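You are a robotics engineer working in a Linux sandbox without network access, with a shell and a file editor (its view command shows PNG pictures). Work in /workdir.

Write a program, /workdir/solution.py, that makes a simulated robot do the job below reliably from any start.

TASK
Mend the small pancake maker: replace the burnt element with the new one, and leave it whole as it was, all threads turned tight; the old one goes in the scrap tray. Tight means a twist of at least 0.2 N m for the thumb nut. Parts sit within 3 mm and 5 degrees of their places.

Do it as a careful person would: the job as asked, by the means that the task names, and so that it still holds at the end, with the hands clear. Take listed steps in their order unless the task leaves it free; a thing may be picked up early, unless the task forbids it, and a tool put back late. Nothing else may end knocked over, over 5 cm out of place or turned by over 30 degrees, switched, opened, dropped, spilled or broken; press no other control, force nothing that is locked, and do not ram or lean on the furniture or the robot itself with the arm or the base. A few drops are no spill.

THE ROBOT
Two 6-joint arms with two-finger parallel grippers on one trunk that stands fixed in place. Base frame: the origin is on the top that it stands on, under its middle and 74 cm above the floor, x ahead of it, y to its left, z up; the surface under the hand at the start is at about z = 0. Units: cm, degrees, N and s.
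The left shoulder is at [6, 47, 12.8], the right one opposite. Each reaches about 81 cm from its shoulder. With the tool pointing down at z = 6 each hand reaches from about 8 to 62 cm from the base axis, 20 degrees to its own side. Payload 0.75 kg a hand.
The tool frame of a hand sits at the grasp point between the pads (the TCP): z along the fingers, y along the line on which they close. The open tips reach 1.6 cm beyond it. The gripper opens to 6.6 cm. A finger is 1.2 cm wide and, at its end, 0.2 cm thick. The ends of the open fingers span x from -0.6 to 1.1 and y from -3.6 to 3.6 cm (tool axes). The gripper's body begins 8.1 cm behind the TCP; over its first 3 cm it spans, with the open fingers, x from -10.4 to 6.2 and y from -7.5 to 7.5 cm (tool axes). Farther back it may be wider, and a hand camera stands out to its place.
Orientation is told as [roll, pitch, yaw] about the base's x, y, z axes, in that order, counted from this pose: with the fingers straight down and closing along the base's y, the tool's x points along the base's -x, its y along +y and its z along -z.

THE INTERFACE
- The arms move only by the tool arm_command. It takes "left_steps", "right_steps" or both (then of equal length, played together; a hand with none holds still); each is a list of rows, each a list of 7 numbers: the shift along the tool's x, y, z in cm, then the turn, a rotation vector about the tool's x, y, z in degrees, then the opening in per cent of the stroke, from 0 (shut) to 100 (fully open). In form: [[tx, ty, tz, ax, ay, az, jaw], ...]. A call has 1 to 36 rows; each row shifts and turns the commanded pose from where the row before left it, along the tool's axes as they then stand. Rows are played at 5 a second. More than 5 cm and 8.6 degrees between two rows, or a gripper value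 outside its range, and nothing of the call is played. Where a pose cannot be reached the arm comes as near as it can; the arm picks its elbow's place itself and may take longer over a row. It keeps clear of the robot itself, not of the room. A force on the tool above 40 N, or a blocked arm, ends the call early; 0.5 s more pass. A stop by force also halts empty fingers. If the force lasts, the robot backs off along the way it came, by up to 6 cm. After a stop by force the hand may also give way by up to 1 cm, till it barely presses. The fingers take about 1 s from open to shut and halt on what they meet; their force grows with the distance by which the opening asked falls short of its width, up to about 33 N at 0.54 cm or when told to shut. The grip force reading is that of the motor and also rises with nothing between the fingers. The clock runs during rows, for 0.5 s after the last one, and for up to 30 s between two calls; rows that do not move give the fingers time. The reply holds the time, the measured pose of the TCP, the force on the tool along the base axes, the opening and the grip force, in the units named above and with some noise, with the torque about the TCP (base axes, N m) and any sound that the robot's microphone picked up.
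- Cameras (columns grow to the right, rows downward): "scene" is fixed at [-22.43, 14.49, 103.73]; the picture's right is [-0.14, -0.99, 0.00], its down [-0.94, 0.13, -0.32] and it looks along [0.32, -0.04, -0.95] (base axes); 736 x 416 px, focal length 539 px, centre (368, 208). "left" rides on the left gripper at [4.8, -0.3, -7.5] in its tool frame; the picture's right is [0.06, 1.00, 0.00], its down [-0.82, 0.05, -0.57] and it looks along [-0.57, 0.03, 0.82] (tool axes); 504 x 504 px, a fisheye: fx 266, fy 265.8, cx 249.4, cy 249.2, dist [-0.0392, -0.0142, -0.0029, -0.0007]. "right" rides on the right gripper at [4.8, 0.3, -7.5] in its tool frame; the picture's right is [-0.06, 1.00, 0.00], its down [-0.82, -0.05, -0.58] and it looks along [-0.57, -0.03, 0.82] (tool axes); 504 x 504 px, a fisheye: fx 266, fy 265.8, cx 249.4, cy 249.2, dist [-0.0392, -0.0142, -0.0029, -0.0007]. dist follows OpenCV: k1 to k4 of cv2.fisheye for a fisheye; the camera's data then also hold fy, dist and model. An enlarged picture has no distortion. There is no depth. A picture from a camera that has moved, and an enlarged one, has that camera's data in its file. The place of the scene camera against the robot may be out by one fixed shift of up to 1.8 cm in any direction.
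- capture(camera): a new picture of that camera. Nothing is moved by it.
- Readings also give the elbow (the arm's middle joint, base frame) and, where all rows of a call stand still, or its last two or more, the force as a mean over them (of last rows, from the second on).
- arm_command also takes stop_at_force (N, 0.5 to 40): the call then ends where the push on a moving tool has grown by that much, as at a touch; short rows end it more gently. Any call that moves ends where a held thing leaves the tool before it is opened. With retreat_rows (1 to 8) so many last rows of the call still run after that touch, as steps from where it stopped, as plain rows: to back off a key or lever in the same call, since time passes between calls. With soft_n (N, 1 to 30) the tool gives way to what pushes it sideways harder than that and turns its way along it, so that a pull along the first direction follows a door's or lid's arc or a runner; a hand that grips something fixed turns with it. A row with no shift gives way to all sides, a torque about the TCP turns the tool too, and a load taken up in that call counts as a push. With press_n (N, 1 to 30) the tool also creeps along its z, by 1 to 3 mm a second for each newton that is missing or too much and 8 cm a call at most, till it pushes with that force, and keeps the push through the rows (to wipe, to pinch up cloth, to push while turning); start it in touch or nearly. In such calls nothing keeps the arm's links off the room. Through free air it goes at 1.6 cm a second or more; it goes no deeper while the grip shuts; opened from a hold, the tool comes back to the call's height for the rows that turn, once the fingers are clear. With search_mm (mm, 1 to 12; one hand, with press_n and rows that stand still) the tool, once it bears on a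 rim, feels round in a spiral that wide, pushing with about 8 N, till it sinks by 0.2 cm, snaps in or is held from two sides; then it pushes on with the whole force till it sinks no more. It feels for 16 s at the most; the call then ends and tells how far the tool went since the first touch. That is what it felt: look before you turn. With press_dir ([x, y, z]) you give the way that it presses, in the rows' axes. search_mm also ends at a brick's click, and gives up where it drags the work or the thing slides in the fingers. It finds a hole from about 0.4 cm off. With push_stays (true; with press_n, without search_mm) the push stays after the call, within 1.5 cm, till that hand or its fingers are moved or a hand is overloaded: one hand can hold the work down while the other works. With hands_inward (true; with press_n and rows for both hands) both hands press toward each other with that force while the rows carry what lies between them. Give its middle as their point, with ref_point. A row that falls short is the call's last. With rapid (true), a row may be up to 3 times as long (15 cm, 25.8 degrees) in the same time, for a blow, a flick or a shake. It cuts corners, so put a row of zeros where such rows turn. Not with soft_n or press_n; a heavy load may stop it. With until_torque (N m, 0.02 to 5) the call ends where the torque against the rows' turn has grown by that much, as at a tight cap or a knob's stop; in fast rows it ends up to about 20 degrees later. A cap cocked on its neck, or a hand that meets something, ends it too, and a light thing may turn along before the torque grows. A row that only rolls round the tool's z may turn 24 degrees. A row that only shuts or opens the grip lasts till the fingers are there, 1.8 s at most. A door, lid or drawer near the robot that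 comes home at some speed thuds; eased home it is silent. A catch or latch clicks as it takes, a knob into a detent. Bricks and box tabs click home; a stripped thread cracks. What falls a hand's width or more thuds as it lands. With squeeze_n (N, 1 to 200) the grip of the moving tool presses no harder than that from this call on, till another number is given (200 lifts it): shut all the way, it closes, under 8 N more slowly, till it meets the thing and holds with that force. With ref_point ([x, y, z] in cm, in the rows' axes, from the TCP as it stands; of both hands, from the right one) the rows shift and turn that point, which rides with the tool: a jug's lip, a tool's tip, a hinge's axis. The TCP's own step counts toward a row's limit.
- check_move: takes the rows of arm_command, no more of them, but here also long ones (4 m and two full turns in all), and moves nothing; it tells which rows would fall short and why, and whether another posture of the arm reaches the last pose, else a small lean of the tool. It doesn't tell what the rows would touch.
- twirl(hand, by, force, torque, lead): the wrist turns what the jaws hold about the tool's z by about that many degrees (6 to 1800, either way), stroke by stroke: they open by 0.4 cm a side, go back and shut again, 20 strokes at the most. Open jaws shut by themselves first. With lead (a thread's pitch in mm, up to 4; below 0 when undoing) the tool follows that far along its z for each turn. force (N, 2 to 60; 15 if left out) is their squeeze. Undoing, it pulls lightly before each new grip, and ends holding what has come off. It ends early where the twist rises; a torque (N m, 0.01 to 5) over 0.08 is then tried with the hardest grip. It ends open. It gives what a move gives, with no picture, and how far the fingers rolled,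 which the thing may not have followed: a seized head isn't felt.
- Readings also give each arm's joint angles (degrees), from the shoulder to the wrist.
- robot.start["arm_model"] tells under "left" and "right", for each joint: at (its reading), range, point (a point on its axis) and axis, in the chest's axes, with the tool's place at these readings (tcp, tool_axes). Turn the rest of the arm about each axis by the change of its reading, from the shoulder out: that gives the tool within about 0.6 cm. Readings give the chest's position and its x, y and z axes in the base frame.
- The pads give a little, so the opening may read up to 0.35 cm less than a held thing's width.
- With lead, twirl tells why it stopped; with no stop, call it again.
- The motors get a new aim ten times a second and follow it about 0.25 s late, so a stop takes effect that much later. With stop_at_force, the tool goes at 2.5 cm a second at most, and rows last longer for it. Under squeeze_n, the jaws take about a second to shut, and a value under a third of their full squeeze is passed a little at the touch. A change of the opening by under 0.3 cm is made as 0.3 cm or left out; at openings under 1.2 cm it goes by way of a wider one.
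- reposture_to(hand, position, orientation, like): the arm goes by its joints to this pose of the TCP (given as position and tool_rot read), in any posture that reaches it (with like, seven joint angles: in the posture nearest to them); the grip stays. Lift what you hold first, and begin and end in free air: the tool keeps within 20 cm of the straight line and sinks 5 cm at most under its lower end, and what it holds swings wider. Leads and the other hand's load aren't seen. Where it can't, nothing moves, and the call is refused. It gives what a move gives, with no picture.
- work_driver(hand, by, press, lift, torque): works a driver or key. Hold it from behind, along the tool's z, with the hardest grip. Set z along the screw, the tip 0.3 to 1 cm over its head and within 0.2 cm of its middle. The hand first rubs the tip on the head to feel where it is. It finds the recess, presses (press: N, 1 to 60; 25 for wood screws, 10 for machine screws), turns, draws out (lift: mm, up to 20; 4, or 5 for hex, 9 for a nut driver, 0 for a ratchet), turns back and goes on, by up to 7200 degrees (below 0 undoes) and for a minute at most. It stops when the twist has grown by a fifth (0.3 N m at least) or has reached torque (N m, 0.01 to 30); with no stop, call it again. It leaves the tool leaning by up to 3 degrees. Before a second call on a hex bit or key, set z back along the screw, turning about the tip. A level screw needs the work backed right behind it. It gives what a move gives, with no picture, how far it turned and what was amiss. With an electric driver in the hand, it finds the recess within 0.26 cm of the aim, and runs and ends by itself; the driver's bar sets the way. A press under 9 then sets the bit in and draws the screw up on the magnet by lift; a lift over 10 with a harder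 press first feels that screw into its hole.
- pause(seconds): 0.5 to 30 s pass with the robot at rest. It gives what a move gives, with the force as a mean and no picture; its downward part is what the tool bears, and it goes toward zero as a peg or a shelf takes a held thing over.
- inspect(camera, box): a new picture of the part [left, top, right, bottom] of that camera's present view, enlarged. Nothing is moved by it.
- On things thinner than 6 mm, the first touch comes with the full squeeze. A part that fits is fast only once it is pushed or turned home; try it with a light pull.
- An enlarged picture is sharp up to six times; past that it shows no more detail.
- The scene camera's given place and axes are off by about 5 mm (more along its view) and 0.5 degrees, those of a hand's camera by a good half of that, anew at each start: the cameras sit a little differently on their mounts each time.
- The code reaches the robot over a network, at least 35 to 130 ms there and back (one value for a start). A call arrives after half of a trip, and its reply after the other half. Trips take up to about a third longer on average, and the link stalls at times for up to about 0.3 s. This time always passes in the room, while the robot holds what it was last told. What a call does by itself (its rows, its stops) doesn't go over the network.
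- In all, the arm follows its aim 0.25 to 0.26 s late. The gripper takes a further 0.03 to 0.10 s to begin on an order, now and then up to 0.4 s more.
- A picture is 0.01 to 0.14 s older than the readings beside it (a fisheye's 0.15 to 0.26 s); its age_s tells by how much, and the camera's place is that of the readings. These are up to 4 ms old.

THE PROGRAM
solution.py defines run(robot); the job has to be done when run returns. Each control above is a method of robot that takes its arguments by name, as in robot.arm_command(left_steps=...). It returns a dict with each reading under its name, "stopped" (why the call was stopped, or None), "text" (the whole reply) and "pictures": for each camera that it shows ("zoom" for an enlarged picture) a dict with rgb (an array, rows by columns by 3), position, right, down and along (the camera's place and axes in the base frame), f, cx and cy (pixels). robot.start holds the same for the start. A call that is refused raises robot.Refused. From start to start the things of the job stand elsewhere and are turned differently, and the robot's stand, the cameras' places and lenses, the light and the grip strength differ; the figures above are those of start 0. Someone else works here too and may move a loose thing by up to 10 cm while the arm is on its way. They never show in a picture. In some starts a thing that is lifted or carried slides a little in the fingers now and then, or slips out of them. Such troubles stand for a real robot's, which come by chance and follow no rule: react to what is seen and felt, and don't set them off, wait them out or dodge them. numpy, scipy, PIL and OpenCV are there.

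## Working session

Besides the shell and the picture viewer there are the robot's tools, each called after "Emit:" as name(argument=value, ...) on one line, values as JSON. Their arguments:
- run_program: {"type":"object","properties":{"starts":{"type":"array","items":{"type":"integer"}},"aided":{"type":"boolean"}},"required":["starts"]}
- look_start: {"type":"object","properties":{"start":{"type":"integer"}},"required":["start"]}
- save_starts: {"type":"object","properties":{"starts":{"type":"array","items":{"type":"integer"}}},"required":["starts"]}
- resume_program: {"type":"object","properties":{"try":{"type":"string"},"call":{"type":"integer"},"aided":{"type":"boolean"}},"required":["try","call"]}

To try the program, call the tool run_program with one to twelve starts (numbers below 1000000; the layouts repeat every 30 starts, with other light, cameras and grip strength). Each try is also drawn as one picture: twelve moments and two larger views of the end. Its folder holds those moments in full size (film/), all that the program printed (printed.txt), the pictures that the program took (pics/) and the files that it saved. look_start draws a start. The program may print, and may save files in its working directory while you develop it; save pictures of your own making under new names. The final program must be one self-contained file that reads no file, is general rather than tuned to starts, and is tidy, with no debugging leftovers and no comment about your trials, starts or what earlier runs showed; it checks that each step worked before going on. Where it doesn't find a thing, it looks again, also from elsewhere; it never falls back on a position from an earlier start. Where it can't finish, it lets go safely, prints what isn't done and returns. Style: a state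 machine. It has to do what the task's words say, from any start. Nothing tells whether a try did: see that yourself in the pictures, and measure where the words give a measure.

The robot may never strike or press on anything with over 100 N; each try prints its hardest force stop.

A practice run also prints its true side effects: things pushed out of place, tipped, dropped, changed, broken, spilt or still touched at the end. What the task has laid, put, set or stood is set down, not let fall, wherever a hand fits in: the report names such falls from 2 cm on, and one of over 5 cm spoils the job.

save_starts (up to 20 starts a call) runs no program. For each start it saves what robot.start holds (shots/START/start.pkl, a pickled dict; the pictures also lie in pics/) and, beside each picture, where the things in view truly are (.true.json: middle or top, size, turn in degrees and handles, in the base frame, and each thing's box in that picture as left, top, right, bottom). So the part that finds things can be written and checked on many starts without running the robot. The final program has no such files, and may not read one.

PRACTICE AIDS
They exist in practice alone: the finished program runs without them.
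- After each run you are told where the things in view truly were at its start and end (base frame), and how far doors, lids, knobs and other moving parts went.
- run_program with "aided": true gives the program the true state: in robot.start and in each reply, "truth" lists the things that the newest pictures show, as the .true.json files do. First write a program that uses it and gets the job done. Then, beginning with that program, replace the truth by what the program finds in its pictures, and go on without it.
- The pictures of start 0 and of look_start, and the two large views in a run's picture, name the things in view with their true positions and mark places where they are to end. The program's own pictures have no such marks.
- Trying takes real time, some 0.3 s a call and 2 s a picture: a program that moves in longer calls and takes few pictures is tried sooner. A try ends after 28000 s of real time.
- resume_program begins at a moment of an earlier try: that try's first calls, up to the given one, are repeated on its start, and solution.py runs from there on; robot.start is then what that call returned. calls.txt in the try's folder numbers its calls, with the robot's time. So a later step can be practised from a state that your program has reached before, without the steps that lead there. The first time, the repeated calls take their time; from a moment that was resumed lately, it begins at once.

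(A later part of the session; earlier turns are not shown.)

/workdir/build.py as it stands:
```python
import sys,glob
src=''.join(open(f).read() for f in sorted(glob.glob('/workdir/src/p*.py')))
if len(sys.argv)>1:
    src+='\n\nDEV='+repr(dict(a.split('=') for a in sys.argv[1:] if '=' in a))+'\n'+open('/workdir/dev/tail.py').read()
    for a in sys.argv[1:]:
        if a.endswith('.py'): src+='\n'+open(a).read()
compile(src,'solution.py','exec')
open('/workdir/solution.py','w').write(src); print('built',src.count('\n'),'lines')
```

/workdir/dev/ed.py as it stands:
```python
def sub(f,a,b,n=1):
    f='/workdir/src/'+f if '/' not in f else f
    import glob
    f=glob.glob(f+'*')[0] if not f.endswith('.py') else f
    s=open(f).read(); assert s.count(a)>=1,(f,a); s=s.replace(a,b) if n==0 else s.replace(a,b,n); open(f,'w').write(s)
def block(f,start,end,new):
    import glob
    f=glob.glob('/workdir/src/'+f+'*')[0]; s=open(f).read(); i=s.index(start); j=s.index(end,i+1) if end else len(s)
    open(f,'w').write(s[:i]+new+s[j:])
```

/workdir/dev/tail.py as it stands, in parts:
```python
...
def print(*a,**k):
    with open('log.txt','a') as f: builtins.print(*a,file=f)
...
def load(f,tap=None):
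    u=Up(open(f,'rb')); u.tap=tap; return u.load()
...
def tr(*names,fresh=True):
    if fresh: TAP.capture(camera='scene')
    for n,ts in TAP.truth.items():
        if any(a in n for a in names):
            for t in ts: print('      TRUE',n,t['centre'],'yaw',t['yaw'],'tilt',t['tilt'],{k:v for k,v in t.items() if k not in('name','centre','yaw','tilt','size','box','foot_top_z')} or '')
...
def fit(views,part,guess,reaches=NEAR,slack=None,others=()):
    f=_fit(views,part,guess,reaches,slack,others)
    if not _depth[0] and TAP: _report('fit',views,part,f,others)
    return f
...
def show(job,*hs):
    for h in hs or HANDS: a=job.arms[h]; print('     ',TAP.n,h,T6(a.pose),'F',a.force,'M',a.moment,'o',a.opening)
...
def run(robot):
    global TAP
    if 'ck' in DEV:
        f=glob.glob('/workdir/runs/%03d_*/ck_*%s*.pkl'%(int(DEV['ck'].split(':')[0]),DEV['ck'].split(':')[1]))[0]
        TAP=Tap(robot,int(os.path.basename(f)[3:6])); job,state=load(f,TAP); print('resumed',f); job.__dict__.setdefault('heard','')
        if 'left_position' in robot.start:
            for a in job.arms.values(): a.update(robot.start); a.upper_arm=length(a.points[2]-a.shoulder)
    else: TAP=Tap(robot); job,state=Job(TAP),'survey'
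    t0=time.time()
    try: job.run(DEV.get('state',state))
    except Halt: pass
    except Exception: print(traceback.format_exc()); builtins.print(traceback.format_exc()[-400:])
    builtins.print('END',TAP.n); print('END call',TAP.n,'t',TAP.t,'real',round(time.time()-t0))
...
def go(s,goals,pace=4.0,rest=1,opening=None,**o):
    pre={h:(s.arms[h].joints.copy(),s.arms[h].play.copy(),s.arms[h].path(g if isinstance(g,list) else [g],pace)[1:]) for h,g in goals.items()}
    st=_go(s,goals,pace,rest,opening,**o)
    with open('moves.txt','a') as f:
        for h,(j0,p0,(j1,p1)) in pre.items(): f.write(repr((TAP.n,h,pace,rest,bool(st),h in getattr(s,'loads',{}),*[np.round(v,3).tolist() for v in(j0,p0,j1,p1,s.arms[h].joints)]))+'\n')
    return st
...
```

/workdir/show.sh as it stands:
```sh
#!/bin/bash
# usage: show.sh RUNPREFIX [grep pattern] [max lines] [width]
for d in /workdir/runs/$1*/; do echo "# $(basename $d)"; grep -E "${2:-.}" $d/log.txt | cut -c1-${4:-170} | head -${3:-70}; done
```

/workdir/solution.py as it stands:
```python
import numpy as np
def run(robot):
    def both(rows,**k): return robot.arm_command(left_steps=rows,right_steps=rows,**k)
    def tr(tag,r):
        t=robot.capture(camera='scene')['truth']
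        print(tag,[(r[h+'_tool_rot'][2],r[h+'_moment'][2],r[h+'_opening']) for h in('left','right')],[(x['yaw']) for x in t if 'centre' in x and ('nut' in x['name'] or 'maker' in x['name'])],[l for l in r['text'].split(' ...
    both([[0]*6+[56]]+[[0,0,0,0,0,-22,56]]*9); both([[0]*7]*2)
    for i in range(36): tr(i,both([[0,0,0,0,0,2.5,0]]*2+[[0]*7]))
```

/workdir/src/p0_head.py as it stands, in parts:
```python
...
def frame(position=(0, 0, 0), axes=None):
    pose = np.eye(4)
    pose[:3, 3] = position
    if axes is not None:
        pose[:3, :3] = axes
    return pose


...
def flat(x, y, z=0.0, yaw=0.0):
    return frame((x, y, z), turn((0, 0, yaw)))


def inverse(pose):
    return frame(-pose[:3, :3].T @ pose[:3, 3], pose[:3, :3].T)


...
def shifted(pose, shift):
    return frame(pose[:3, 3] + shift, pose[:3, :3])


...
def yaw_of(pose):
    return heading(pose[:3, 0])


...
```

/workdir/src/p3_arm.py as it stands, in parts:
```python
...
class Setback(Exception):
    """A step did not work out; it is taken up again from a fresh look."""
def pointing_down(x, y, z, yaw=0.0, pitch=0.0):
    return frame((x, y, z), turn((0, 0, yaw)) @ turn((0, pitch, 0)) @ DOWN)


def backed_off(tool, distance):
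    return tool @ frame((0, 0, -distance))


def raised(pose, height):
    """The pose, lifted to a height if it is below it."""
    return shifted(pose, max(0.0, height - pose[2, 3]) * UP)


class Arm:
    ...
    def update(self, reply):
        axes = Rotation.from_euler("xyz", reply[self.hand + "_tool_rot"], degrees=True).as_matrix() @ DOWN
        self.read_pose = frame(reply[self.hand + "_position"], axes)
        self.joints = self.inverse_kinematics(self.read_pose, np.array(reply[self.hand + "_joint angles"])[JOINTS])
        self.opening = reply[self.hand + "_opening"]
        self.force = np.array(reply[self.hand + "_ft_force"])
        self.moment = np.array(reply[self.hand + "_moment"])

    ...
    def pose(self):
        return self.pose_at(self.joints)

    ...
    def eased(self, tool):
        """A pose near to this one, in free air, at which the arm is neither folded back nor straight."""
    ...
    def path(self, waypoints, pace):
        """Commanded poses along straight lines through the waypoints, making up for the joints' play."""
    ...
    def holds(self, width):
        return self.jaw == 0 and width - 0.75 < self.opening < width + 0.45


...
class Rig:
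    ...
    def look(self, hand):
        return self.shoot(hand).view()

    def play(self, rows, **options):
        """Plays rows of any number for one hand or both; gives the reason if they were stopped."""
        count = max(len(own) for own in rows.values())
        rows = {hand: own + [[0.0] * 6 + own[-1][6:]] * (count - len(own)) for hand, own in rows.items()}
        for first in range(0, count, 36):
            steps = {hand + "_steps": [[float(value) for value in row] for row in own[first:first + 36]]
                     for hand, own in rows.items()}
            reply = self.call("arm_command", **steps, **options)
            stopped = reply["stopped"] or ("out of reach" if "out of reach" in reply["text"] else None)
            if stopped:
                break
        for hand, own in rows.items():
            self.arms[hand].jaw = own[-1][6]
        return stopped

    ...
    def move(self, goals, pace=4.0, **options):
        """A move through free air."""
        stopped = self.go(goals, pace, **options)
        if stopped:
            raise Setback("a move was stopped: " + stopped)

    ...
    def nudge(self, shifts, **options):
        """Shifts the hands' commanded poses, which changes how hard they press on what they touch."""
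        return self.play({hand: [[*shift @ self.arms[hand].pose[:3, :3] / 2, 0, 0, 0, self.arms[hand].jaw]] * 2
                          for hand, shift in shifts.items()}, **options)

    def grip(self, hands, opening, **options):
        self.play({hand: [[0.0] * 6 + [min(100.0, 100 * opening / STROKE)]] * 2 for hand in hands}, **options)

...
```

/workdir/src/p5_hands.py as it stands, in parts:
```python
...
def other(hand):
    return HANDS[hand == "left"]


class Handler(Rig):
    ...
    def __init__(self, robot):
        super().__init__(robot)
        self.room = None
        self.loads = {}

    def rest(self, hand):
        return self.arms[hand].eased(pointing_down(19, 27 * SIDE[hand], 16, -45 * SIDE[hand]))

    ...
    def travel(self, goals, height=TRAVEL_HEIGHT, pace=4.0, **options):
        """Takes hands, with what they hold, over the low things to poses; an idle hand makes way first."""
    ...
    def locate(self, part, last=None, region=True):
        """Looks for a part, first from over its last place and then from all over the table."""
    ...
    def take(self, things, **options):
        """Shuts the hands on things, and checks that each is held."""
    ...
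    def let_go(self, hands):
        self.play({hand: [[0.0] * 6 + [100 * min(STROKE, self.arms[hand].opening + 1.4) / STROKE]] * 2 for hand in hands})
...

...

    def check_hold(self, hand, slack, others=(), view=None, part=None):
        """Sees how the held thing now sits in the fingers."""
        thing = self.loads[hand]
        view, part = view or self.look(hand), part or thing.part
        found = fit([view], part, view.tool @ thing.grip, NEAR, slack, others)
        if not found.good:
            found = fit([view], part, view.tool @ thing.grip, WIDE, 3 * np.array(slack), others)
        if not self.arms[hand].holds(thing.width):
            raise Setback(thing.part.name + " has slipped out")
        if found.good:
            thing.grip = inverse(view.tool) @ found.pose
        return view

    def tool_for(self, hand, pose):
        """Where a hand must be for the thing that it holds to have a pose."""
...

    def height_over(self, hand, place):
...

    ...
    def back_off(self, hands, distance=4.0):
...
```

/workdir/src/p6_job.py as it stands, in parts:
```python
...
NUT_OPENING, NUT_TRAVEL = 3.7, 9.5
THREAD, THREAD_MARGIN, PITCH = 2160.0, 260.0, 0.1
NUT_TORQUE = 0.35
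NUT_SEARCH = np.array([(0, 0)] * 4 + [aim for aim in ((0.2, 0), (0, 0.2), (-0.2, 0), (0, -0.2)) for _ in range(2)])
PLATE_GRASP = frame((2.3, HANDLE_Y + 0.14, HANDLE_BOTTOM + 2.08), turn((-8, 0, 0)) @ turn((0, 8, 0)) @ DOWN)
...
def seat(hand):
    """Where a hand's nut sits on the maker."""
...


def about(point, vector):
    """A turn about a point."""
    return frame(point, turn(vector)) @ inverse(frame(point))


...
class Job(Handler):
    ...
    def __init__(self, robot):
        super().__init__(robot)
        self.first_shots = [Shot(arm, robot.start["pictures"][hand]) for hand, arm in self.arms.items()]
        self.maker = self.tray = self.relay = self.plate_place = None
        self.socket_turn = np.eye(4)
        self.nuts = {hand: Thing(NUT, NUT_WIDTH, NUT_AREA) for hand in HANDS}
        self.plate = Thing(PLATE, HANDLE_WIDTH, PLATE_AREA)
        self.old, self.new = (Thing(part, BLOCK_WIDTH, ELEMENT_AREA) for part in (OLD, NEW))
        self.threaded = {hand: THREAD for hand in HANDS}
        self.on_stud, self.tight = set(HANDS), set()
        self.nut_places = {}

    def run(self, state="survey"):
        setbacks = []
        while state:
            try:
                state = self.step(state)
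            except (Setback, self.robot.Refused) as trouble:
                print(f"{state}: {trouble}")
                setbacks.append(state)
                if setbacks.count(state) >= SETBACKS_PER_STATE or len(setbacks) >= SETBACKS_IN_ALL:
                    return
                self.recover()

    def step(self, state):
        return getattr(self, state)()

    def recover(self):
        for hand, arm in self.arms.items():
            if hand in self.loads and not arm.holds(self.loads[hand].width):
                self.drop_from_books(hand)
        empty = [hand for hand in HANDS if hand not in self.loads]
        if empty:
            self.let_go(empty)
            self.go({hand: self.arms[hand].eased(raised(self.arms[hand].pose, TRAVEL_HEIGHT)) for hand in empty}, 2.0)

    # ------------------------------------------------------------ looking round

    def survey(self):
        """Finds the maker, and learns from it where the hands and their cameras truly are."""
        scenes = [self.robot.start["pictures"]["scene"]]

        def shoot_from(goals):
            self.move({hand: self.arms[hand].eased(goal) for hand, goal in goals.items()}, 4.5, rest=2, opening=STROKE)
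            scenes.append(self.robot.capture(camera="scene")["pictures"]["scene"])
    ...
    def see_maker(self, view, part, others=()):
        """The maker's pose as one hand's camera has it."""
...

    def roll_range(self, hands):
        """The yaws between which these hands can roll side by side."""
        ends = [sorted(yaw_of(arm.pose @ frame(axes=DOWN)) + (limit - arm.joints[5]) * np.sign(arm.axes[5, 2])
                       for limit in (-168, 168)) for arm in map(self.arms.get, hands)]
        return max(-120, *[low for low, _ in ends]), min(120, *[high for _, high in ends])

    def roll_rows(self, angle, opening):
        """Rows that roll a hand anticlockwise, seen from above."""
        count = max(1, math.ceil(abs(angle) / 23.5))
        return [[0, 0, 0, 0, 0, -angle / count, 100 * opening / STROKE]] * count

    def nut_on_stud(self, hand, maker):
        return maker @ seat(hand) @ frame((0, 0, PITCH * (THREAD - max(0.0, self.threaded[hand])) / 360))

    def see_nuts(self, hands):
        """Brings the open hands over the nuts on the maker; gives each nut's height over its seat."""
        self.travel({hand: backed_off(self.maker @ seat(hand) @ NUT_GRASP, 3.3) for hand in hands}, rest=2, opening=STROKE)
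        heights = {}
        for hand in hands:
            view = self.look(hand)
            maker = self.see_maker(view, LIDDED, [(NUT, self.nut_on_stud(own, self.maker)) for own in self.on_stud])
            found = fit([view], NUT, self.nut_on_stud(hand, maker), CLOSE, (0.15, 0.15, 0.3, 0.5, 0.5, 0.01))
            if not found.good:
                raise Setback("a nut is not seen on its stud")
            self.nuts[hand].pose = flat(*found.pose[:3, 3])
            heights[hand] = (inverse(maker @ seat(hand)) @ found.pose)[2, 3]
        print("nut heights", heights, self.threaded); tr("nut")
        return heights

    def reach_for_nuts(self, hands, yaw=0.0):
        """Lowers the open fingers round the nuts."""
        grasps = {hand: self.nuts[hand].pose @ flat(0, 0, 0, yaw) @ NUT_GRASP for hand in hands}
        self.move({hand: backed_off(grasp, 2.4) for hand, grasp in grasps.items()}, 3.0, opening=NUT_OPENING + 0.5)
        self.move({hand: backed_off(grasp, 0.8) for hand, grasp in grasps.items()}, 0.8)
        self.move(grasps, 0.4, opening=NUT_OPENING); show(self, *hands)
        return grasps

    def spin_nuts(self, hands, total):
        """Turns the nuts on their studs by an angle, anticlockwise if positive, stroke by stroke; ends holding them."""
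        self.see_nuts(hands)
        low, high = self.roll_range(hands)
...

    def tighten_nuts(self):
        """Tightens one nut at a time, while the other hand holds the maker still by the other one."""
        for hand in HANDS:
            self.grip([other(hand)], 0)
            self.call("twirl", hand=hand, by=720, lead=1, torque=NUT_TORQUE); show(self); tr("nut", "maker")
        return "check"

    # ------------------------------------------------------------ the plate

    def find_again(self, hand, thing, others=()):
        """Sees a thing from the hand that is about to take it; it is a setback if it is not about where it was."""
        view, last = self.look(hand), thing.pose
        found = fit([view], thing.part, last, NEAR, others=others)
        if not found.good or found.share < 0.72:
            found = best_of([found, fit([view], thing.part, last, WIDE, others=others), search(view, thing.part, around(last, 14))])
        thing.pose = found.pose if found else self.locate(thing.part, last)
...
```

```bash
cd /workdir && cat > /tmp/e.py <<'EOF'
import sys; sys.path.insert(0,'dev')
from ed import *
sub('p6','''THREAD, THREAD_MARGIN, PITCH = 2160.0, 260.0, 0.1
NUT_TORQUE = 0.35
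''','''THREAD, PITCH = 2180.0, 0.1
NUT_TORQUE, TORQUE_PER_DEGREE = 0.36, 0.0125
NUT_IN_HAND = (0.2, 0.2, 0.2, 2, 2, 0.01)
''')
block('p6','    def roll_range','    # ------------------------------------------------------------ the plate','''    def roll_range(self, hands):
        """The yaws between which these hands can roll side by side."""
        ends = [sorted(yaw_of(arm.pose @ frame(axes=DOWN)) + (limit - arm.joints[5]) * np.sign(arm.axes[5, 2])
                       for limit in (-168, 168)) for arm in map(self.arms.get, hands)]
        return max(-120, *[low for low, _ in ends]), min(120, *[high for _, high in ends])

    def nut_on_stud(self, hand, maker):
        return maker @ seat(hand) @ frame((0, 0, PITCH * (THREAD - np.clip(self.threaded[hand], 0, THREAD)) / 360))

    def see_nuts(self, hands):
        """Brings the open hands over the nuts on the maker; gives each nut's height over its seat."""
        self.travel({hand: backed_off(self.maker @ seat(hand) @ NUT_GRASP, 3.3) for hand in hands}, rest=2, opening=STROKE)
        heights = {}
        for hand in hands:
            view = self.look(hand)
            maker = self.see_maker(view, LIDDED, [(NUT, self.nut_on_stud(own, self.maker)) for own in self.threaded])
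            found = fit([view], NUT, self.nut_on_stud(hand, maker), CLOSE, (0.15, 0.15, 0.3, 0.5, 0.5, 0.01))
            if not found.good:
                del self.threaded[hand]
                self.lose(self.nuts[hand], maker @ seat(hand))
                raise Setback("a nut is not on its stud")
            heights[hand] = (inverse(maker @ seat(hand)) @ found.pose)[2, 3]
            self.nuts[hand].pose = flat(*found.pose[:2, 3], self.nut_on_stud(hand, maker)[2, 3])
        print("nut heights", heights, self.threaded); tr("nut")
        return heights

    def reach_for_nuts(self, hands, yaw=0.0):
        """Lowers the open fingers round the nuts; gives the poses that the hands are to have."""
        grasps = {hand: self.nuts[hand].pose @ flat(0, 0, 0, yaw) @ NUT_GRASP for hand in hands}
        self.move({hand: backed_off(grasp, 2.4) for hand, grasp in grasps.items()}, 3.0, opening=NUT_OPENING + 0.5)
        self.move({hand: backed_off(grasp, 0.8) for hand, grasp in grasps.items()}, 0.8)
        self.move(grasps, 0.4, opening=NUT_OPENING); show(self, *hands)
        return grasps

    def take_nuts(self, hands):
        self.take({hand: self.nuts[hand] for hand in hands}, squeeze_n=200)

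    def stroke(self, grasps, angle, back):
        """Rolls the hands that hold the nuts by an angle, anticlockwise if positive, then opens and rolls them back."""
        rows, jaw = {}, 100 * NUT_OPENING / STROKE
        for hand in grasps:
            grasps[hand] = shifted(grasps[hand], PITCH * angle / 360 * UP)
            drift = (grasps[hand] - self.arms[hand].pose)[:3, 3] @ grasps[hand][:3, :3]
            rows[hand] = roll_rows(angle, 0) + [[0.0] * 7, [0.0] * 6 + [jaw]] + roll_rows(back[hand], jaw)
            rows[hand][-1] = [*0.5 * drift, *rows[hand][-1][3:]]
            self.threaded[hand] -= angle
            self.release(hand)
        stopped = self.play(rows); show(self, *grasps)
        if stopped:
            raise Setback("a stroke was stopped: " + stopped)

    def spin_nuts(self, grasps, total, span):
        """Turns the nuts on their studs by an angle, in strokes of up to a span."""
        count = math.ceil(abs(total) / span)
        for _ in range(count):
            self.take_nuts(grasps)
            self.stroke(grasps, total / count, dict.fromkeys(grasps, -total / count))

    def undo_nuts(self):
        """Unscrews the nuts, pulling lightly in the last stroke so that they leave their threads."""
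        hands = list(self.threaded)
        self.see_nuts(hands)
        low, high = self.roll_range(hands)
        self.spin_nuts(self.reach_for_nuts(hands, low), max(0.0, min(self.threaded.values()) - 70), high - low)
        self.take_nuts(hands); tr("nut")
        self.nudge({hand: 0.3 * UP for hand in hands})
        self.play({hand: roll_rows(high - low, 0, 0.3) for hand in hands}, until_torque=0.25); show(self); tr("nut")
        for hand in hands:
            self.threaded[hand] = max(0.0, self.threaded[hand] - high + low)
        return "park_nuts"

    def park_nuts(self):
        """Lifts the nuts that are in the hands, sees that they have come off, and stands them on the table."""
        hands = [hand for hand in HANDS if hand in self.loads]
        if any(hand in self.threaded for hand in hands):
            self.move({hand: [raised(self.arms[hand].pose, NUT_TRAVEL), pointing_down(*self.arms[hand].pose[:2, 3], NUT_TRAVEL)]
                       for hand in hands}, 2.0, rest=2)
        for hand in list(hands):
            view = self.check_hold(hand, NUT_IN_HAND)
            held = view.tool @ self.nuts[hand].grip
            found = fit([view], LIDDED, self.maker, NEAR, (1, 1, 1, 4, 4, 4), [(NUT, held)])
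            print("over seat", (inverse(found.pose @ seat(hand)) @ held)[:3, 3])
            if hand in self.threaded and found.good and (inverse(found.pose @ seat(hand)) @ held)[2, 3] < 1.0:
                self.move({hand: self.tool_for(hand, flat(*self.nut_on_stud(hand, self.maker)[:3, 3]))}, 0.4)
                self.let_go([hand])
                self.back_off([hand])
                hands.remove(hand)
            else:
                self.threaded.pop(hand, None)
        if hands:
            self.travel({hand: self.nut_places[hand] @ backed_off(NUT_GRASP, 0.8) for hand in hands}, NUT_TRAVEL, 3.0)
            self.move({hand: shifted(self.arms[hand].pose, -(self.height_over(hand, np.eye(4)) + 0.05) * UP) for hand in hands}, 0.5)
            self.let_go(hands)
            self.back_off(hands)
        return "undo_nuts" if self.threaded else "take_plate_off"

    def fetch_nuts(self, hands):
        self.travel({hand: flat(*self.nuts[hand].pose[:2, 3]) @ backed_off(NUT_GRASP, 4.5) for hand in hands}, rest=2, opening=STROKE)
        for hand in hands:
            self.nuts[hand].pose = flat(*self.nuts[hand].pose[:2, 3])
            self.find_again(hand, self.nuts[hand])
            self.nuts[hand].pose = flat(*self.nuts[hand].pose[:3, 3])
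        self.reach_for_nuts(hands)
        self.take_nuts(hands)

    def see_stud(self, hand):
        """Where the seat round a hand's stud is, as that hand's camera has it."""
        view = self.check_hold(hand, (0.2, 0.2, 0.15, 0.5, 0.5, 0.01))
        others = [(NUT, view.tool @ self.nuts[hand].grip)]
        guess = self.see_maker(view, LIDDED, others) @ seat(hand)
        found = fit([view], STUD, guess, CLOSE, (0.15, 0.15, 0.02, 0.1, 0.1, 0.01), others)
        return (found.pose if found.good else guess)[:3, 3]

    def set_nuts_on(self):
        """Brings the nuts to the studs, slides them about under a light push till they sink, and starts them."""
        hands = [hand for hand in HANDS if hand not in self.threaded]
        if any(hand not in self.loads for hand in hands):
            self.fetch_nuts([hand for hand in hands if hand not in self.loads])
        self.travel({hand: self.maker @ seat(hand) @ frame((2.2, 0, 0)) @ backed_off(NUT_GRASP, 1.8) for hand in hands},
                    NUT_TRAVEL, 3.0, rest=2)
        studs = {hand: self.see_stud(hand) for hand in hands}

        def offset(hand):
            return (self.arms[hand].pose @ self.nuts[hand].grip)[:3, 3] - studs[hand]

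        def push(hand, force):
            return -0.025 * max(0.0, force - self.arms[hand].force[2]) * UP

        for height in (1.5, 1.15, 0.8, 0.45):
            self.move({hand: pointing_down(*studs[hand] + height * UP - DOWN @ self.nuts[hand].grip[:3, 3]) for hand in hands}, 0.4, rest=2)
        print("down", height, *[offset(hand) for hand in hands], [float(self.arms[hand].force[2]) for hand in hands])
        for aim in NUT_SEARCH:
            caught = [hand for hand in hands if offset(hand)[2] > NUT_SUNK]
            if caught:
                self.nudge({hand: np.r_[np.clip(2.0 * (aim - offset(hand)[:2]), -0.3, 0.3), 0] + push(hand, 5) for hand in caught})
                print("nudged", *[offset(hand) for hand in hands], [float(self.arms[hand].force[2]) for hand in hands])
        self.nudge({hand: push(hand, 8) for hand in hands}); tr("nut")
        angle = self.roll_range(hands)[0]
        self.play({hand: roll_rows(angle, 0) for hand in hands}, until_torque=0.25)
        print("rolled", *[offset(hand) for hand in hands], [float(self.arms[hand].force[2]) for hand in hands]); tr("nut")
        sunk = [hand for hand in hands if offset(hand)[2] < NUT_SUNK]
        self.nudge({hand: (0.25 if hand in sunk else 1.5) * UP for hand in hands})
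        self.threaded.update(dict.fromkeys(sunk, -angle))
        self.let_go(sunk)
        self.back_off(sunk, 3.0)
        if sunk != hands:
            raise Setback("a nut does not go onto its stud")
        return "tighten_nuts"

    def twist(self, hand, span):
        """Rolls a hand that holds its nut clockwise, by a span at most, till the nut is tight; gives the angle rolled."""
        arm = self.arms[hand]
        start = arm.joints[5]
        self.play({hand: roll_rows(-5, 0) + [[0.0] * 7] * 2})
        friction = min(0.1, arm.moment[2])
        self.play({hand: roll_rows(50 - span, 0, step=12)}, until_torque=0.1)
        while abs(arm.joints[5] - start) < span - 15 and arm.holds(NUT_WIDTH) and hand not in self.tight:
            missing = NUT_TORQUE + friction - arm.moment[2]
            if self.play({hand: roll_rows(-np.clip(missing / TORQUE_PER_DEGREE + 2, 2, 14), 0, step=7) + [[0.0] * 7] * 2}):
                raise Setback("a hand was stopped while tightening")
            print("twist", hand, round(arm.joints[5] - start), friction, arm.moment[2], arm.opening)
            if arm.moment[2] - friction >= NUT_TORQUE:
                self.tight.add(hand)
        return abs(arm.joints[5] - start)

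    def tighten_nuts(self):
        """Runs the nuts down, then tightens one at a time while the other hand holds the maker still by the other."""
        if len(self.threaded) < 2:
            return "set_nuts_on"
        self.see_nuts(HANDS)
        low, high = self.roll_range(HANDS)
        grasps = self.reach_for_nuts(HANDS, high)
        self.spin_nuts(grasps, min(0.0, max(self.threaded.values()) + 90 - THREAD), high - low)
        for _ in range(4):
            self.take_nuts(HANDS); tr("nut")
            rolled = {hand: 0.0 if hand in self.tight else self.twist(hand, high - low) for hand in HANDS}; tr("nut", "maker")
            for hand in HANDS:
                self.threaded[hand] += rolled[hand]
            if len(self.tight) == 2:
                self.let_go(HANDS)
                return "check_work"
            self.stroke(grasps, 0.0, rolled)
        raise Setback("a nut does not get tight")

    def check_work(self):
        """Sees that the nuts are down on the plate, and takes the hands away."""
        self.back_off(HANDS, 3.0)
        if max(self.see_nuts(HANDS).values()) > 0.45:
            raise Setback("a nut is not down on the plate")
        self.travel({hand: self.rest(hand) for hand in HANDS})
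        print("The pancake maker is mended.")

''')
sub('p6','''NUT_SEARCH = np''','''NUT_SUNK = 0.7
NUT_SEARCH = np''')
sub('p6','''def about(point, vector):''','''def roll_rows(angle, jaw, rise=0.0, step=23.5):
    """Rows that roll a hand that points down anticlockwise, seen from above."""
    count = max(1, math.ceil(abs(angle) / (8.0 if rise else step)))
    return [[0, 0, -rise / count, 0, 0, -angle / count, jaw]] * count


def about(point, vector):''')
sub('p6','\n        self.on_stud, self.tight = set(HANDS), set()','\n        self.tight = set()\n        self.presser = self.interrupted = None')
block('p6','    def run(self, state','    # ------------------------------------------------------------ looking round','''    def run(self, state="survey"):
        setbacks = []
        while state:
            try:
                state = self.step(state)
            except (Setback, self.robot.Refused) as trouble:
                print(f"{state}: {trouble}")
                setbacks.append(state)
                if state != "recover":
                    self.interrupted = state
                if setbacks.count(state) >= SETBACKS_PER_STATE or len(setbacks) >= SETBACKS_IN_ALL:
                    return
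                state = "recover"

    def step(self, state):
        return getattr(self, state)()

    def recover(self):
        """Frees the empty hands, finds what has been lost, and goes back to the step that was broken off."""
        for hand, thing in list(self.loads.items()):
            if not self.arms[hand].holds(thing.width):
                self.release(hand)
                self.lose(thing, thing.pose)
        empty = [hand for hand in HANDS if hand not in self.loads]
        self.let_go(empty)
        self.go({hand: self.arms[hand].eased(raised(self.arms[hand].pose, TRAVEL_HEIGHT)) for hand in empty}, 2.0); tr("")
        for thing in list(self.lost):
            thing.pose = self.locate(thing.part, thing.pose)
            self.lost.remove(thing)
        return self.interrupted

''')
sub('p5','drop_from_books','release',0)
sub('p5','''        self.loads = {}
''','''        self.loads, self.lost = {}, []
''')
sub('p5','''    def check_hold(''','''    def lose(self, thing, last):
        thing.pose = last
        self.lost.append(thing)

    def check_hold(''')
sub('p3','''        count = max(len(own) for own in rows.values())
''','''        count, stopped = max(map(len, rows.values()), default=0), None
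''')
EOF
python3 /tmp/e.py; sed -i "s/job.__dict__.setdefault('heard','')/job.__dict__.setdefault('heard',''); job.__dict__.setdefault('lost',[])/" dev/tail.py; python3 build.py draw=1; python3 - <<'EOF'
import json,glob
for s in range(30):
    f=glob.glob(f'/workdir/shots/{s}/pics/*scene*.true.json')[0]; t=json.load(open(f)); t=t if isinstance(t,list) else t.get('things',t)
    print([x['yaw'] for x in t if 'maker' in x['name'] and 'centre' in x],end=' ')
EOF
```

```text
built 1741 lines
[-90.0] [-90.0] [-90.0] [-90.0] [-90.0] [-90.0] [-90.0] [-90.0] [-90.0] [-90.0] [-90.0] [-90.0] [-90.0] [-90.0] [-90.0] [-90.0] [-90.0] [-90.0] [-90.0] [-90.0] [-90.0] [-90.0] [-90.0] [-90.0] [-90.0] [-90.0] [-90.0] [-90.0] [-90.0] [-90.0] 
```

Emit:
run_program(starts=[100,101,102,103,104,105,106,107], aided=true)

```text
start 100: the program ran to its end; ended at 2093 s after 983 calls; force stops 6, the hardest at 68 N; side effects: pm housing was pushed out of place; pm plate is still touched; pm nut0 is still touched; picture: runs/045_start100/film.png
truly, at the start (base frame, cm): well plate middle [27.0, 11.0, 4.2], turned -90.0 degrees; new element middle [11.5, -19.5, 1.3], turned -117.0 degrees; thumb nut middle [27.0, 21.4, 6.0], turned -90.0 degrees; thumb nut middle [27.0, 0.6, 6.0], turned -90.0 degrees; scrap tray top [37.0, -16.5, 0.4], turned -90.0 degrees; leaflet middle [51.9, 21.9, 13.3], turned -83.0 degrees; small pancake maker middle [26.8, 11.0, 2.9], turned -90.0 degrees; scrap tray middle [37.0, -16.5, 1.8], turned -90.0 degrees; card insert middle [18.1, -15.7, 1.4], turned -85.0 degrees
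truly, at the end (base frame, cm): well plate middle [28.4, 21.0, 4.2], turned -95.0 degrees; new element middle [11.5, -19.5, 1.3], turned -117.0 degrees; thumb nut middle [29.3, 31.4, 6.3], turned -23.0 degrees; thumb nut middle [27.6, 10.7, 6.3], turned 179.0 degrees; scrap tray top [39.1, -18.7, 0.4], turned -81.0 degrees; small pancake maker middle [28.2, 21.1, 2.9], turned -95.0 degrees; card insert middle [18.1, -18.1, 1.4], turned -93.0 degrees; leaflet middle [51.9, 21.9, 13.3], turned -83.0 degrees; scrap tray middle [39.1, -18.7, 1.8], turned -81.0 degrees
END 978

start 101: the program ran to its end; ended at 368 s after 209 calls; force stops 6, the hardest at 60 N; side effects: pm plate is still touched; pm nut0 is still touched; picture: runs/045_start101/film.png
truly, at the start (base frame, cm): well plate middle [17.0, 11.0, 4.2], turned -90.0 degrees; new element middle [4.9, -22.9, 1.3], turned -23.0 degrees; thumb nut middle [17.0, 21.4, 6.0], turned -90.0 degrees; thumb nut middle [17.0, 0.6, 6.0], turned -90.0 degrees; scrap tray top [27.0, -16.5, 0.4], turned -90.0 degrees; leaflet middle [44.9, 24.8, 13.3], turned -92.0 degrees; scrap tray middle [27.0, -16.5, 1.8], turned -90.0 degrees; small pancake maker middle [16.8, 11.0, 2.9], turned -90.0 degrees; card insert middle [9.5, -14.5, 1.4], turned -85.0 degrees
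truly, at the end (base frame, cm): well plate middle [19.8, 12.8, 4.2], turned -109.0 degrees; new element middle [4.9, -22.9, 1.3], turned -23.0 degrees; thumb nut middle [23.1, 22.7, 6.4], turned -20.0 degrees; thumb nut middle [16.5, 2.9, 6.4], turned -174.0 degrees; scrap tray top [27.0, -16.5, 0.4], turned -90.0 degrees; small pancake maker middle [19.6, 12.9, 2.9], turned -108.0 degrees; scrap tray middle [27.0, -16.5, 1.8], turned -90.0 degrees; leaflet middle [44.9, 24.8, 13.3], turned -92.0 degrees; card insert middle [9.5, -14.5, 1.4], turned -85.0 degrees
END 205

start 102: the program ran to its end; ended at 1736 s after 790 calls; force stops 5, the hardest at 62 N; side effects: pm housing was pushed out of place; pm plate is still touched; pm nut1 is still touched; picture: runs/045_start102/film.png
truly, at the start (base frame, cm): well plate middle [32.0, 6.0, 4.2], turned -90.0 degrees; new element middle [15.2, -21.9, 1.5], turned 172.0 degrees; thumb nut middle [32.0, 16.4, 6.0], turned -90.0 degrees; thumb nut middle [32.0, -4.4, 6.0], turned -90.0 degrees; scrap tray top [42.0, -21.5, 0.4], turned -90.0 degrees; card insert middle [14.8, -12.8, 1.4], turned -94.0 degrees; small pancake maker middle [31.8, 6.0, 2.9], turned -90.0 degrees; scrap tray middle [42.0, -21.5, 1.8], turned -90.0 degrees; leaflet middle [55.2, 21.1, 13.3], turned -89.0 degrees
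truly, at the end (base frame, cm): well plate middle [22.0, 1.8, 4.2], turned -53.0 degrees; new element middle [15.2, -21.9, 1.5], turned 172.0 degrees; thumb nut middle [15.8, 10.2, 6.3], turned 78.0 degrees; thumb nut middle [28.2, -6.5, 6.4], turned 66.0 degrees; scrap tray top [42.6, -23.6, 0.4], turned -83.0 degrees; small pancake maker middle [21.8, 1.7, 2.9], turned -53.0 degrees; card insert middle [12.5, -13.1, 1.4], turned -81.0 degrees; scrap tray middle [42.6, -23.6, 1.8], turned -83.0 degrees; leaflet middle [55.2, 21.1, 13.3], turned -89.0 degrees
END 786

start 103: the program ran to its end; ended at 4679 s after 2158 calls; force stops 0; side effects: pm housing was pushed out of place; pm scrap was pushed out of place; pm nut0 is still touched; picture: runs/045_start103/film.png
truly, at the start (base frame, cm): well plate middle [27.0, 11.0, 4.2], turned -90.0 degrees; new element middle [7.3, -13.0, 2.1], turned -89.0 degrees; thumb nut middle [27.0, 21.4, 6.0], turned -90.0 degrees; thumb nut middle [27.0, 0.6, 6.0], turned -90.0 degrees; scrap tray top [37.0, -16.5, 0.4], turned -90.0 degrees; scrap tray middle [37.0, -16.5, 1.8], turned -90.0 degrees; leaflet middle [49.7, 22.1, 13.3], turned -84.0 degrees; small pancake maker middle [26.8, 11.0, 2.9], turned -90.0 degrees; card insert middle [7.6, -13.0, 1.4], turned -89.0 degrees
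truly, at the end (base frame, cm): well plate middle [29.3, -13.3, 4.6], turned -38.0 degrees; new element middle [7.3, -13.0, 2.1], turned -89.0 degrees; thumb nut middle [21.2, -6.8, 7.0], turned -177.0 degrees; thumb nut middle [37.5, -19.7, 6.3], turned 112.0 degrees; scrap tray top [48.0, -19.2, 0.4], turned -98.0 degrees; small pancake maker middle [29.1, -13.3, 3.1], turned -38.0 degrees; card insert middle [7.6, -13.0, 1.4], turned -89.0 degrees; scrap tray middle [48.0, -19.2, 1.8], turned -98.0 degrees; leaflet middle [49.7, 22.1, 13.3], turned -84.0 degrees
END 2153

start 104: the program ran to its end; ended at 146 s after 93 calls; force stops 0; side effects: pm nut0 is still touched; pm nut1 is still touched; picture: runs/045_start104/film.png
truly, at the start (base frame, cm): well plate middle [27.0, 11.0, 4.2], turned -90.0 degrees; new element middle [12.3, -22.8, 1.6], turned -134.0 degrees; thumb nut middle [27.0, 21.4, 6.0], turned -90.0 degrees; thumb nut middle [27.0, 0.6, 6.0], turned -90.0 degrees; scrap tray top [37.0, -16.5, 0.4], turned -90.0 degrees; scrap tray middle [37.0, -16.5, 1.8], turned -90.0 degrees; small pancake maker middle [26.8, 11.0, 2.9], turned -90.0 degrees; card insert middle [18.1, -15.1, 1.4], turned -118.0 degrees; leaflet middle [50.1, 23.8, 13.3], turned -84.0 degrees
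truly, at the end (base frame, cm): well plate middle [26.9, 11.1, 4.2], turned -88.0 degrees; new element middle [12.3, -22.8, 1.6], turned -134.0 degrees; thumb nut middle [26.6, 21.5, 6.2], turned 33.0 degrees; thumb nut middle [27.1, 0.7, 6.2], turned 19.0 degrees; small pancake maker middle [26.7, 11.1, 2.9], turned -88.0 degrees; card insert middle [18.1, -15.1, 1.4], turned -118.0 degrees; scrap tray middle [37.0, -16.5, 1.8], turned -90.0 degrees; leaflet middle [50.1, 23.8, 13.3], turned -84.0 degrees
END 87

start 105: the program ran to its end; ended at 3692 s after 1683 calls; force stops 0; side effects: pm scrap was pushed out of place; pm housing was pushed out of place; pm nut1 is still touched; picture: runs/045_start105/film.png
truly, at the start (base frame, cm): well plate middle [27.0, 11.0, 4.2], turned -90.0 degrees; new element middle [8.8, -26.2, 1.6], turned -137.0 degrees; thumb nut middle [27.0, 21.4, 6.0], turned -90.0 degrees; thumb nut middle [27.0, 0.6, 6.0], turned -90.0 degrees; scrap tray top [37.0, -16.5, 0.4], turned -90.0 degrees; small pancake maker middle [26.8, 11.0, 2.9], turned -90.0 degrees; scrap tray middle [37.0, -16.5, 1.8], turned -90.0 degrees; leaflet middle [56.6, 18.5, 13.3], turned -89.0 degrees; card insert middle [14.5, -18.5, 1.4], turned -126.0 degrees
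truly, at the end (base frame, cm): well plate middle [26.6, -18.9, 4.2], turned -52.0 degrees; new element middle [7.8, -30.6, 1.6], turned 139.0 degrees; thumb nut middle [20.3, -10.7, 6.3], turned 94.0 degrees; thumb nut middle [33.0, -27.1, 6.3], turned 83.0 degrees; scrap tray top [43.5, -18.6, 0.4], turned -98.0 degrees; small pancake maker middle [26.5, -19.0, 2.9], turned -52.0 degrees; scrap tray middle [43.5, -18.6, 1.8], turned -98.0 degrees; card insert middle [17.8, -32.2, 1.4], turned -177.0 degrees
END 1678

start 106: the program did not end by itself; ended at 14175 s after 6502 calls; force stops 2, the hardest at 40 N; side effects: pm housing was pushed out of place; pm rest was pushed out of place; pm scrap was pushed out of place; pm nut1 is still touched; picture: runs/045_start106/film.png
truly, at the start (base frame, cm): well plate middle [27.0, 11.0, 4.2], turned -90.0 degrees; new element middle [17.8, -27.4, 1.3], turned -45.0 degrees; thumb nut middle [27.0, 21.4, 6.0], turned -90.0 degrees; thumb nut middle [27.0, 0.6, 6.0], turned -90.0 degrees; scrap tray top [37.0, -16.5, 0.4], turned -90.0 degrees; scrap tray middle [37.0, -16.5, 1.8], turned -90.0 degrees; small pancake maker middle [26.8, 11.0, 2.9], turned -90.0 degrees; card insert middle [17.1, -18.1, 1.4], turned -65.0 degrees; leaflet middle [54.8, 16.0, 13.3], turned -97.0 degrees
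truly, at the end (base frame, cm): well plate middle [42.4, -38.4, 4.2], turned -85.0 degrees; new element middle [22.1, -54.1, 1.4], turned -66.0 degrees; thumb nut middle [41.6, -28.0, 6.4], turned 162.0 degrees; thumb nut middle [43.3, -48.7, 6.4], turned 111.0 degrees; scrap tray top [58.4, -31.2, 0.4], turned -48.0 degrees; small pancake maker middle [42.3, -38.3, 2.9], turned -85.0 degrees; card insert middle [24.7, -44.8, 1.4], turned -79.0 degrees; scrap tray middle [58.4, -31.2, 1.8], turned -48.0 degrees; leaflet middle [54.8, 16.0, 13.3], turned -97.0 degrees

start 107: the program ran to its end; ended at 2177 s after 1015 calls; force stops 4, the hardest at 48 N; side effects: pm housing was pushed out of place; pm plate is still touched; pm nut1 is still touched; picture: runs/045_start107/film.png
truly, at the start (base frame, cm): well plate middle [27.0, 11.0, 4.2], turned -90.0 degrees; new element middle [12.2, -16.1, 2.1], turned -88.0 degrees; thumb nut middle [27.0, 21.4, 6.0], turned -90.0 degrees; thumb nut middle [27.0, 0.6, 6.0], turned -90.0 degrees; scrap tray top [37.0, -16.5, 0.4], turned -90.0 degrees; scrap tray middle [37.0, -16.5, 1.8], turned -90.0 degrees; small pancake maker middle [26.8, 11.0, 2.9], turned -90.0 degrees; leaflet middle [53.4, 19.2, 13.3], turned -100.0 degrees; card insert middle [12.4, -16.1, 1.4], turned -88.0 degrees
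truly, at the end (base frame, cm): well plate middle [27.2, -0.6, 4.3], turned -29.0 degrees; new element middle [12.2, -16.1, 2.1], turned -88.0 degrees; thumb nut middle [18.1, 4.4, 6.5], turned -160.0 degrees; thumb nut middle [36.4, -5.7, 6.4], turned 156.0 degrees; scrap tray top [39.3, -18.1, 0.4], turned -89.0 degrees; small pancake maker middle [27.2, -0.8, 2.9], turned -29.0 degrees; scrap tray middle [39.3, -18.1, 1.8], turned -89.0 degrees; card insert middle [12.4, -16.1, 1.4], turned -88.0 degrees; leaflet middle [53.4, 19.2, 13.3], turned -100.0 degrees
END 1011
```

```bash
cd /workdir && ./show.sh 045_start104 '.' 400 200 | grep -v -E 'fit (MAKER|OpenF)|search' | sed -n 4,75p
```

```text
plans [(np.float64(12.5), 'left', array([11.65,  0.  , -1.36,  0.  , 22.  ,  0.  ])), (np.float64(104.9), 'right', array([ 35.2 , -16.96,  -0.96,   0.16,  22.  ,  -0.84]))]
plate place [ 12.5   24.    -3.3    0.     0.   -45.81] [1.41 1.47 1.48 1.48 1.49 1.53 1.53 1.53 1.54 1.55 1.55 1.57] passing [11.65  0.   -1.36  0.   22.    0.  ]
nut place [30. 30.  0.  0.  0.  0.] 6.080574601795738
nut place [32.5 -1.   0.   0.   0.   0. ] 1.2121638682747422
== undo_nuts at call 16 t 14
   (18) fit LIDDED: [26.85 10.95  0.02  0.04 -0.06 -0.76] mid [26.84 10.95  4.5 ] share 0.91 n 198
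   (18) fit NUT: [26.95 21.35  5.    0.07 -0.01 -0.76] mid [26.95 21.35  6.4 ] share 1.00 n 63
   (19) fit LIDDED: [26.82 10.85 -0.02 -0.02  0.08 -0.75] mid [26.83 10.85  4.46] share 0.87 n 150
   (19) fit NUT: [26.6   0.47  5.05 -0.04  0.13 -0.75] mid [26.61  0.47  6.45] share 0.98 n 63
nut heights {'left': np.float64(0.0724188836280808), 'right': np.float64(0.16557998993028722)} {'left': 2180.0, 'right': 2180.0}
      TRUE thumb nut [27.0, 21.4, 6.0] yaw -90.0 tilt 0 
      TRUE thumb nut [27.0, 0.6, 6.0] yaw -90.0 tilt 0 
      23 left [ 27.01  21.2    7.66  -0.2   -0.07 -99.4 ] F [ 0.2 -0.4  0.9] M [0.09 0.06 0.01] o 3.7
      23 right [  26.76    0.34    7.59    0.29   -0.46 -100.14] F [0.4 1.3 1.9] M [-0.06  0.04 -0.01] o 3.7
      25 left [ 26.89  21.39   7.44  -0.33   0.27 -99.07] F [0.9 0.6 0.2] M [-0.09  0.03  0.01] o 3.75
      25 right [ 26.49   0.29   7.19  -0.5   -0.67 -99.42] F [-2.4 -5.3 -0.3] M [0.08 0.01 0.01] o 3.75
REFUSED arm_command row 20 steps farther than a row can; nothing moved
undo_nuts: row 20 steps farther than a row can; nothing moved
== recover at call 26 t 43
      TRUE well plate [27.0, 11.0, 4.2] yaw -90.0 tilt 0 
      TRUE new element [12.3, -22.8, 1.6] yaw -134.0 tilt 8 
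      TRUE thumb nut [27.0, 21.4, 6.1] yaw 118.0 tilt 0 
      TRUE thumb nut [27.0, 0.6, 6.1] yaw 120.0 tilt 0 
      TRUE scrap tray [37.0, -16.5, 1.8] yaw -90.0 tilt 0 
      TRUE small pancake maker [26.8, 11.0, 2.9] yaw -90.0 tilt 0 
      TRUE card insert [18.1, -15.1, 1.4] yaw -118.0 tilt 0 
      TRUE leaflet [50.1, 23.8, 13.3] yaw -84.0 tilt 0 
== undo_nuts at call 29 t 46
   (31) fit LIDDED: [26.81 10.98  0.04  0.07 -0.07 -0.7 ] mid [26.81 10.98  4.52] share 0.93 n 187
   (31) fit NUT: [26.91 21.38  5.06  0.13 -0.03 -0.7 ] mid [26.91 21.38  6.46] share 0.97 n 62
   (32) fit LIDDED: [26.85 10.86 -0.01 -0.02  0.03 -0.69] mid [26.85 10.86  4.47] share 0.83 n 177
   (32) fit NUT: [26.61  0.48  5.18 -0.    0.07 -0.69] mid [26.61  0.48  6.58] share 0.98 n 63
nut heights {'left': np.float64(0.107919987088966), 'right': np.float64(0.2840062797502121)} {'left': 1758.0, 'right': 1758.0}
      TRUE thumb nut [27.0, 21.4, 6.1] yaw 118.0 tilt 0 
      TRUE thumb nut [27.0, 0.6, 6.1] yaw 120.0 tilt 0 
      36 left [  26.78   21.41    7.76   -0.09    0.28 -100.21] F [ 0.9 -0.9  2.1] M [0.1  0.02 0.  ] o 3.65
      36 right [ 26.67   0.5    7.82   0.23   0.23 -99.82] F [0.2 1.  1.8] M [-0.07  0.02 -0.03] o 3.67
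      38 left [ 26.76  21.48   7.6   -0.16   0.42 -99.39] F [0.  0.3 0.1] M [-0.09 -0.01  0.05] o 3.7
      38 right [ 26.74   0.3    7.46  -0.15  -0.37 -99.62] F [0.7 1.6 1.4] M [ 0.03  0.02 -0.04] o 3.67
REFUSED arm_command row 20 steps farther than a row can; nothing moved
undo_nuts: row 20 steps farther than a row can; nothing moved
== recover at call 39 t 66
      TRUE well plate [27.0, 11.0, 4.2] yaw -90.0 tilt 0 
      TRUE new element [12.3, -22.8, 1.6] yaw -134.0 tilt 8 
      TRUE thumb nut [26.9, 21.4, 6.1] yaw -31.0 tilt 0 
      TRUE thumb nut [27.0, 0.6, 6.1] yaw -31.0 tilt 0 
      TRUE scrap tray [37.0, -16.5, 1.8] yaw -90.0 tilt 0 
      TRUE small pancake maker [26.8, 11.0, 2.9] yaw -90.0 tilt 0 
      TRUE card insert [18.1, -15.1, 1.4] yaw -118.0 tilt 0 
      TRUE leaflet [50.1, 23.8, 13.3] yaw -84.0 tilt 0 
== undo_nuts at call 42 t 69
   (44) fit LIDDED: [26.78 10.99  0.03  0.01 -0.03 -0.28] mid [26.78 10.99  4.51] share 0.93 n 190
   (44) fit NUT: [26.77 21.39  5.17  0.09  0.02 -0.28] mid [26.77 21.39  6.57] share 0.97 n 62
   (45) fit LIDDED: [26.76 10.92  0.    0.01  0.03 -0.3 ] mid [26.77 10.92  4.48] share 0.82 n 164
   (45) fit NUT: [26.61  0.54  5.22  0.01  0.09 -0.3 ] mid [26.62  0.54  6.62] share 0.97 n 62
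nut heights {'left': np.float64(0.23519627857872027), 'right': np.float64(0.32126372476510756)} {'left': 1336.0, 'right': 1336.0}
      TRUE thumb nut [26.9, 21.4, 6.1] yaw -31.0 tilt 0 
      TRUE thumb nut [27.0, 0.6, 6.1] yaw -31.0 tilt 0 
      49 left [  26.8    21.38    7.83    0.47    0.51 -100.14] F [ 0.3 -0.8  1.7] M [0.05 0.06 0.04] o 3.7
      49 right [ 26.68   0.61   7.89   0.44   0.11 -99.92] F [0.3 0.5 1. ] M [-0.06  0.04 -0.02] o 3.7
      51 left [ 26.73  21.47   7.63   0.5    0.88 -99.52] F [-1.5  1.2 -0.9] M [-0.1  -0.01  0.  ] o 3.7
      51 right [ 26.81   0.35   7.54  -0.15  -0.37 -99.7 ] F [ 0.4 -0.8  1.2] M [-0.04  0.    0.  ] o 3.7
REFUSED arm_command row 20 steps farther than a row can; nothing moved
undo_nuts: row 20 steps farther than a row can; nothing moved
== recover at call 52 t 89
      TRUE well plate [27.0, 11.0, 4.2] yaw -89.0 tilt 0 
      TRUE new element [12.3, -22.8, 1.6] yaw -134.0 tilt 8 
      TRUE thumb nut [26.8, 21.4, 6.2] yaw -179.0 tilt 0 
      TRUE thumb nut [27.1, 0.6, 6.2] yaw 176.0 tilt 0 
      TRUE scrap tray [37.0, -16.5, 1.8] yaw -90.0 tilt 0 
      TRUE small pancake maker [26.7, 11.0, 2.9] yaw -89.0 tilt 0 
      TRUE card insert [18.1, -15.1, 1.4] yaw -118.0 tilt 0 
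```

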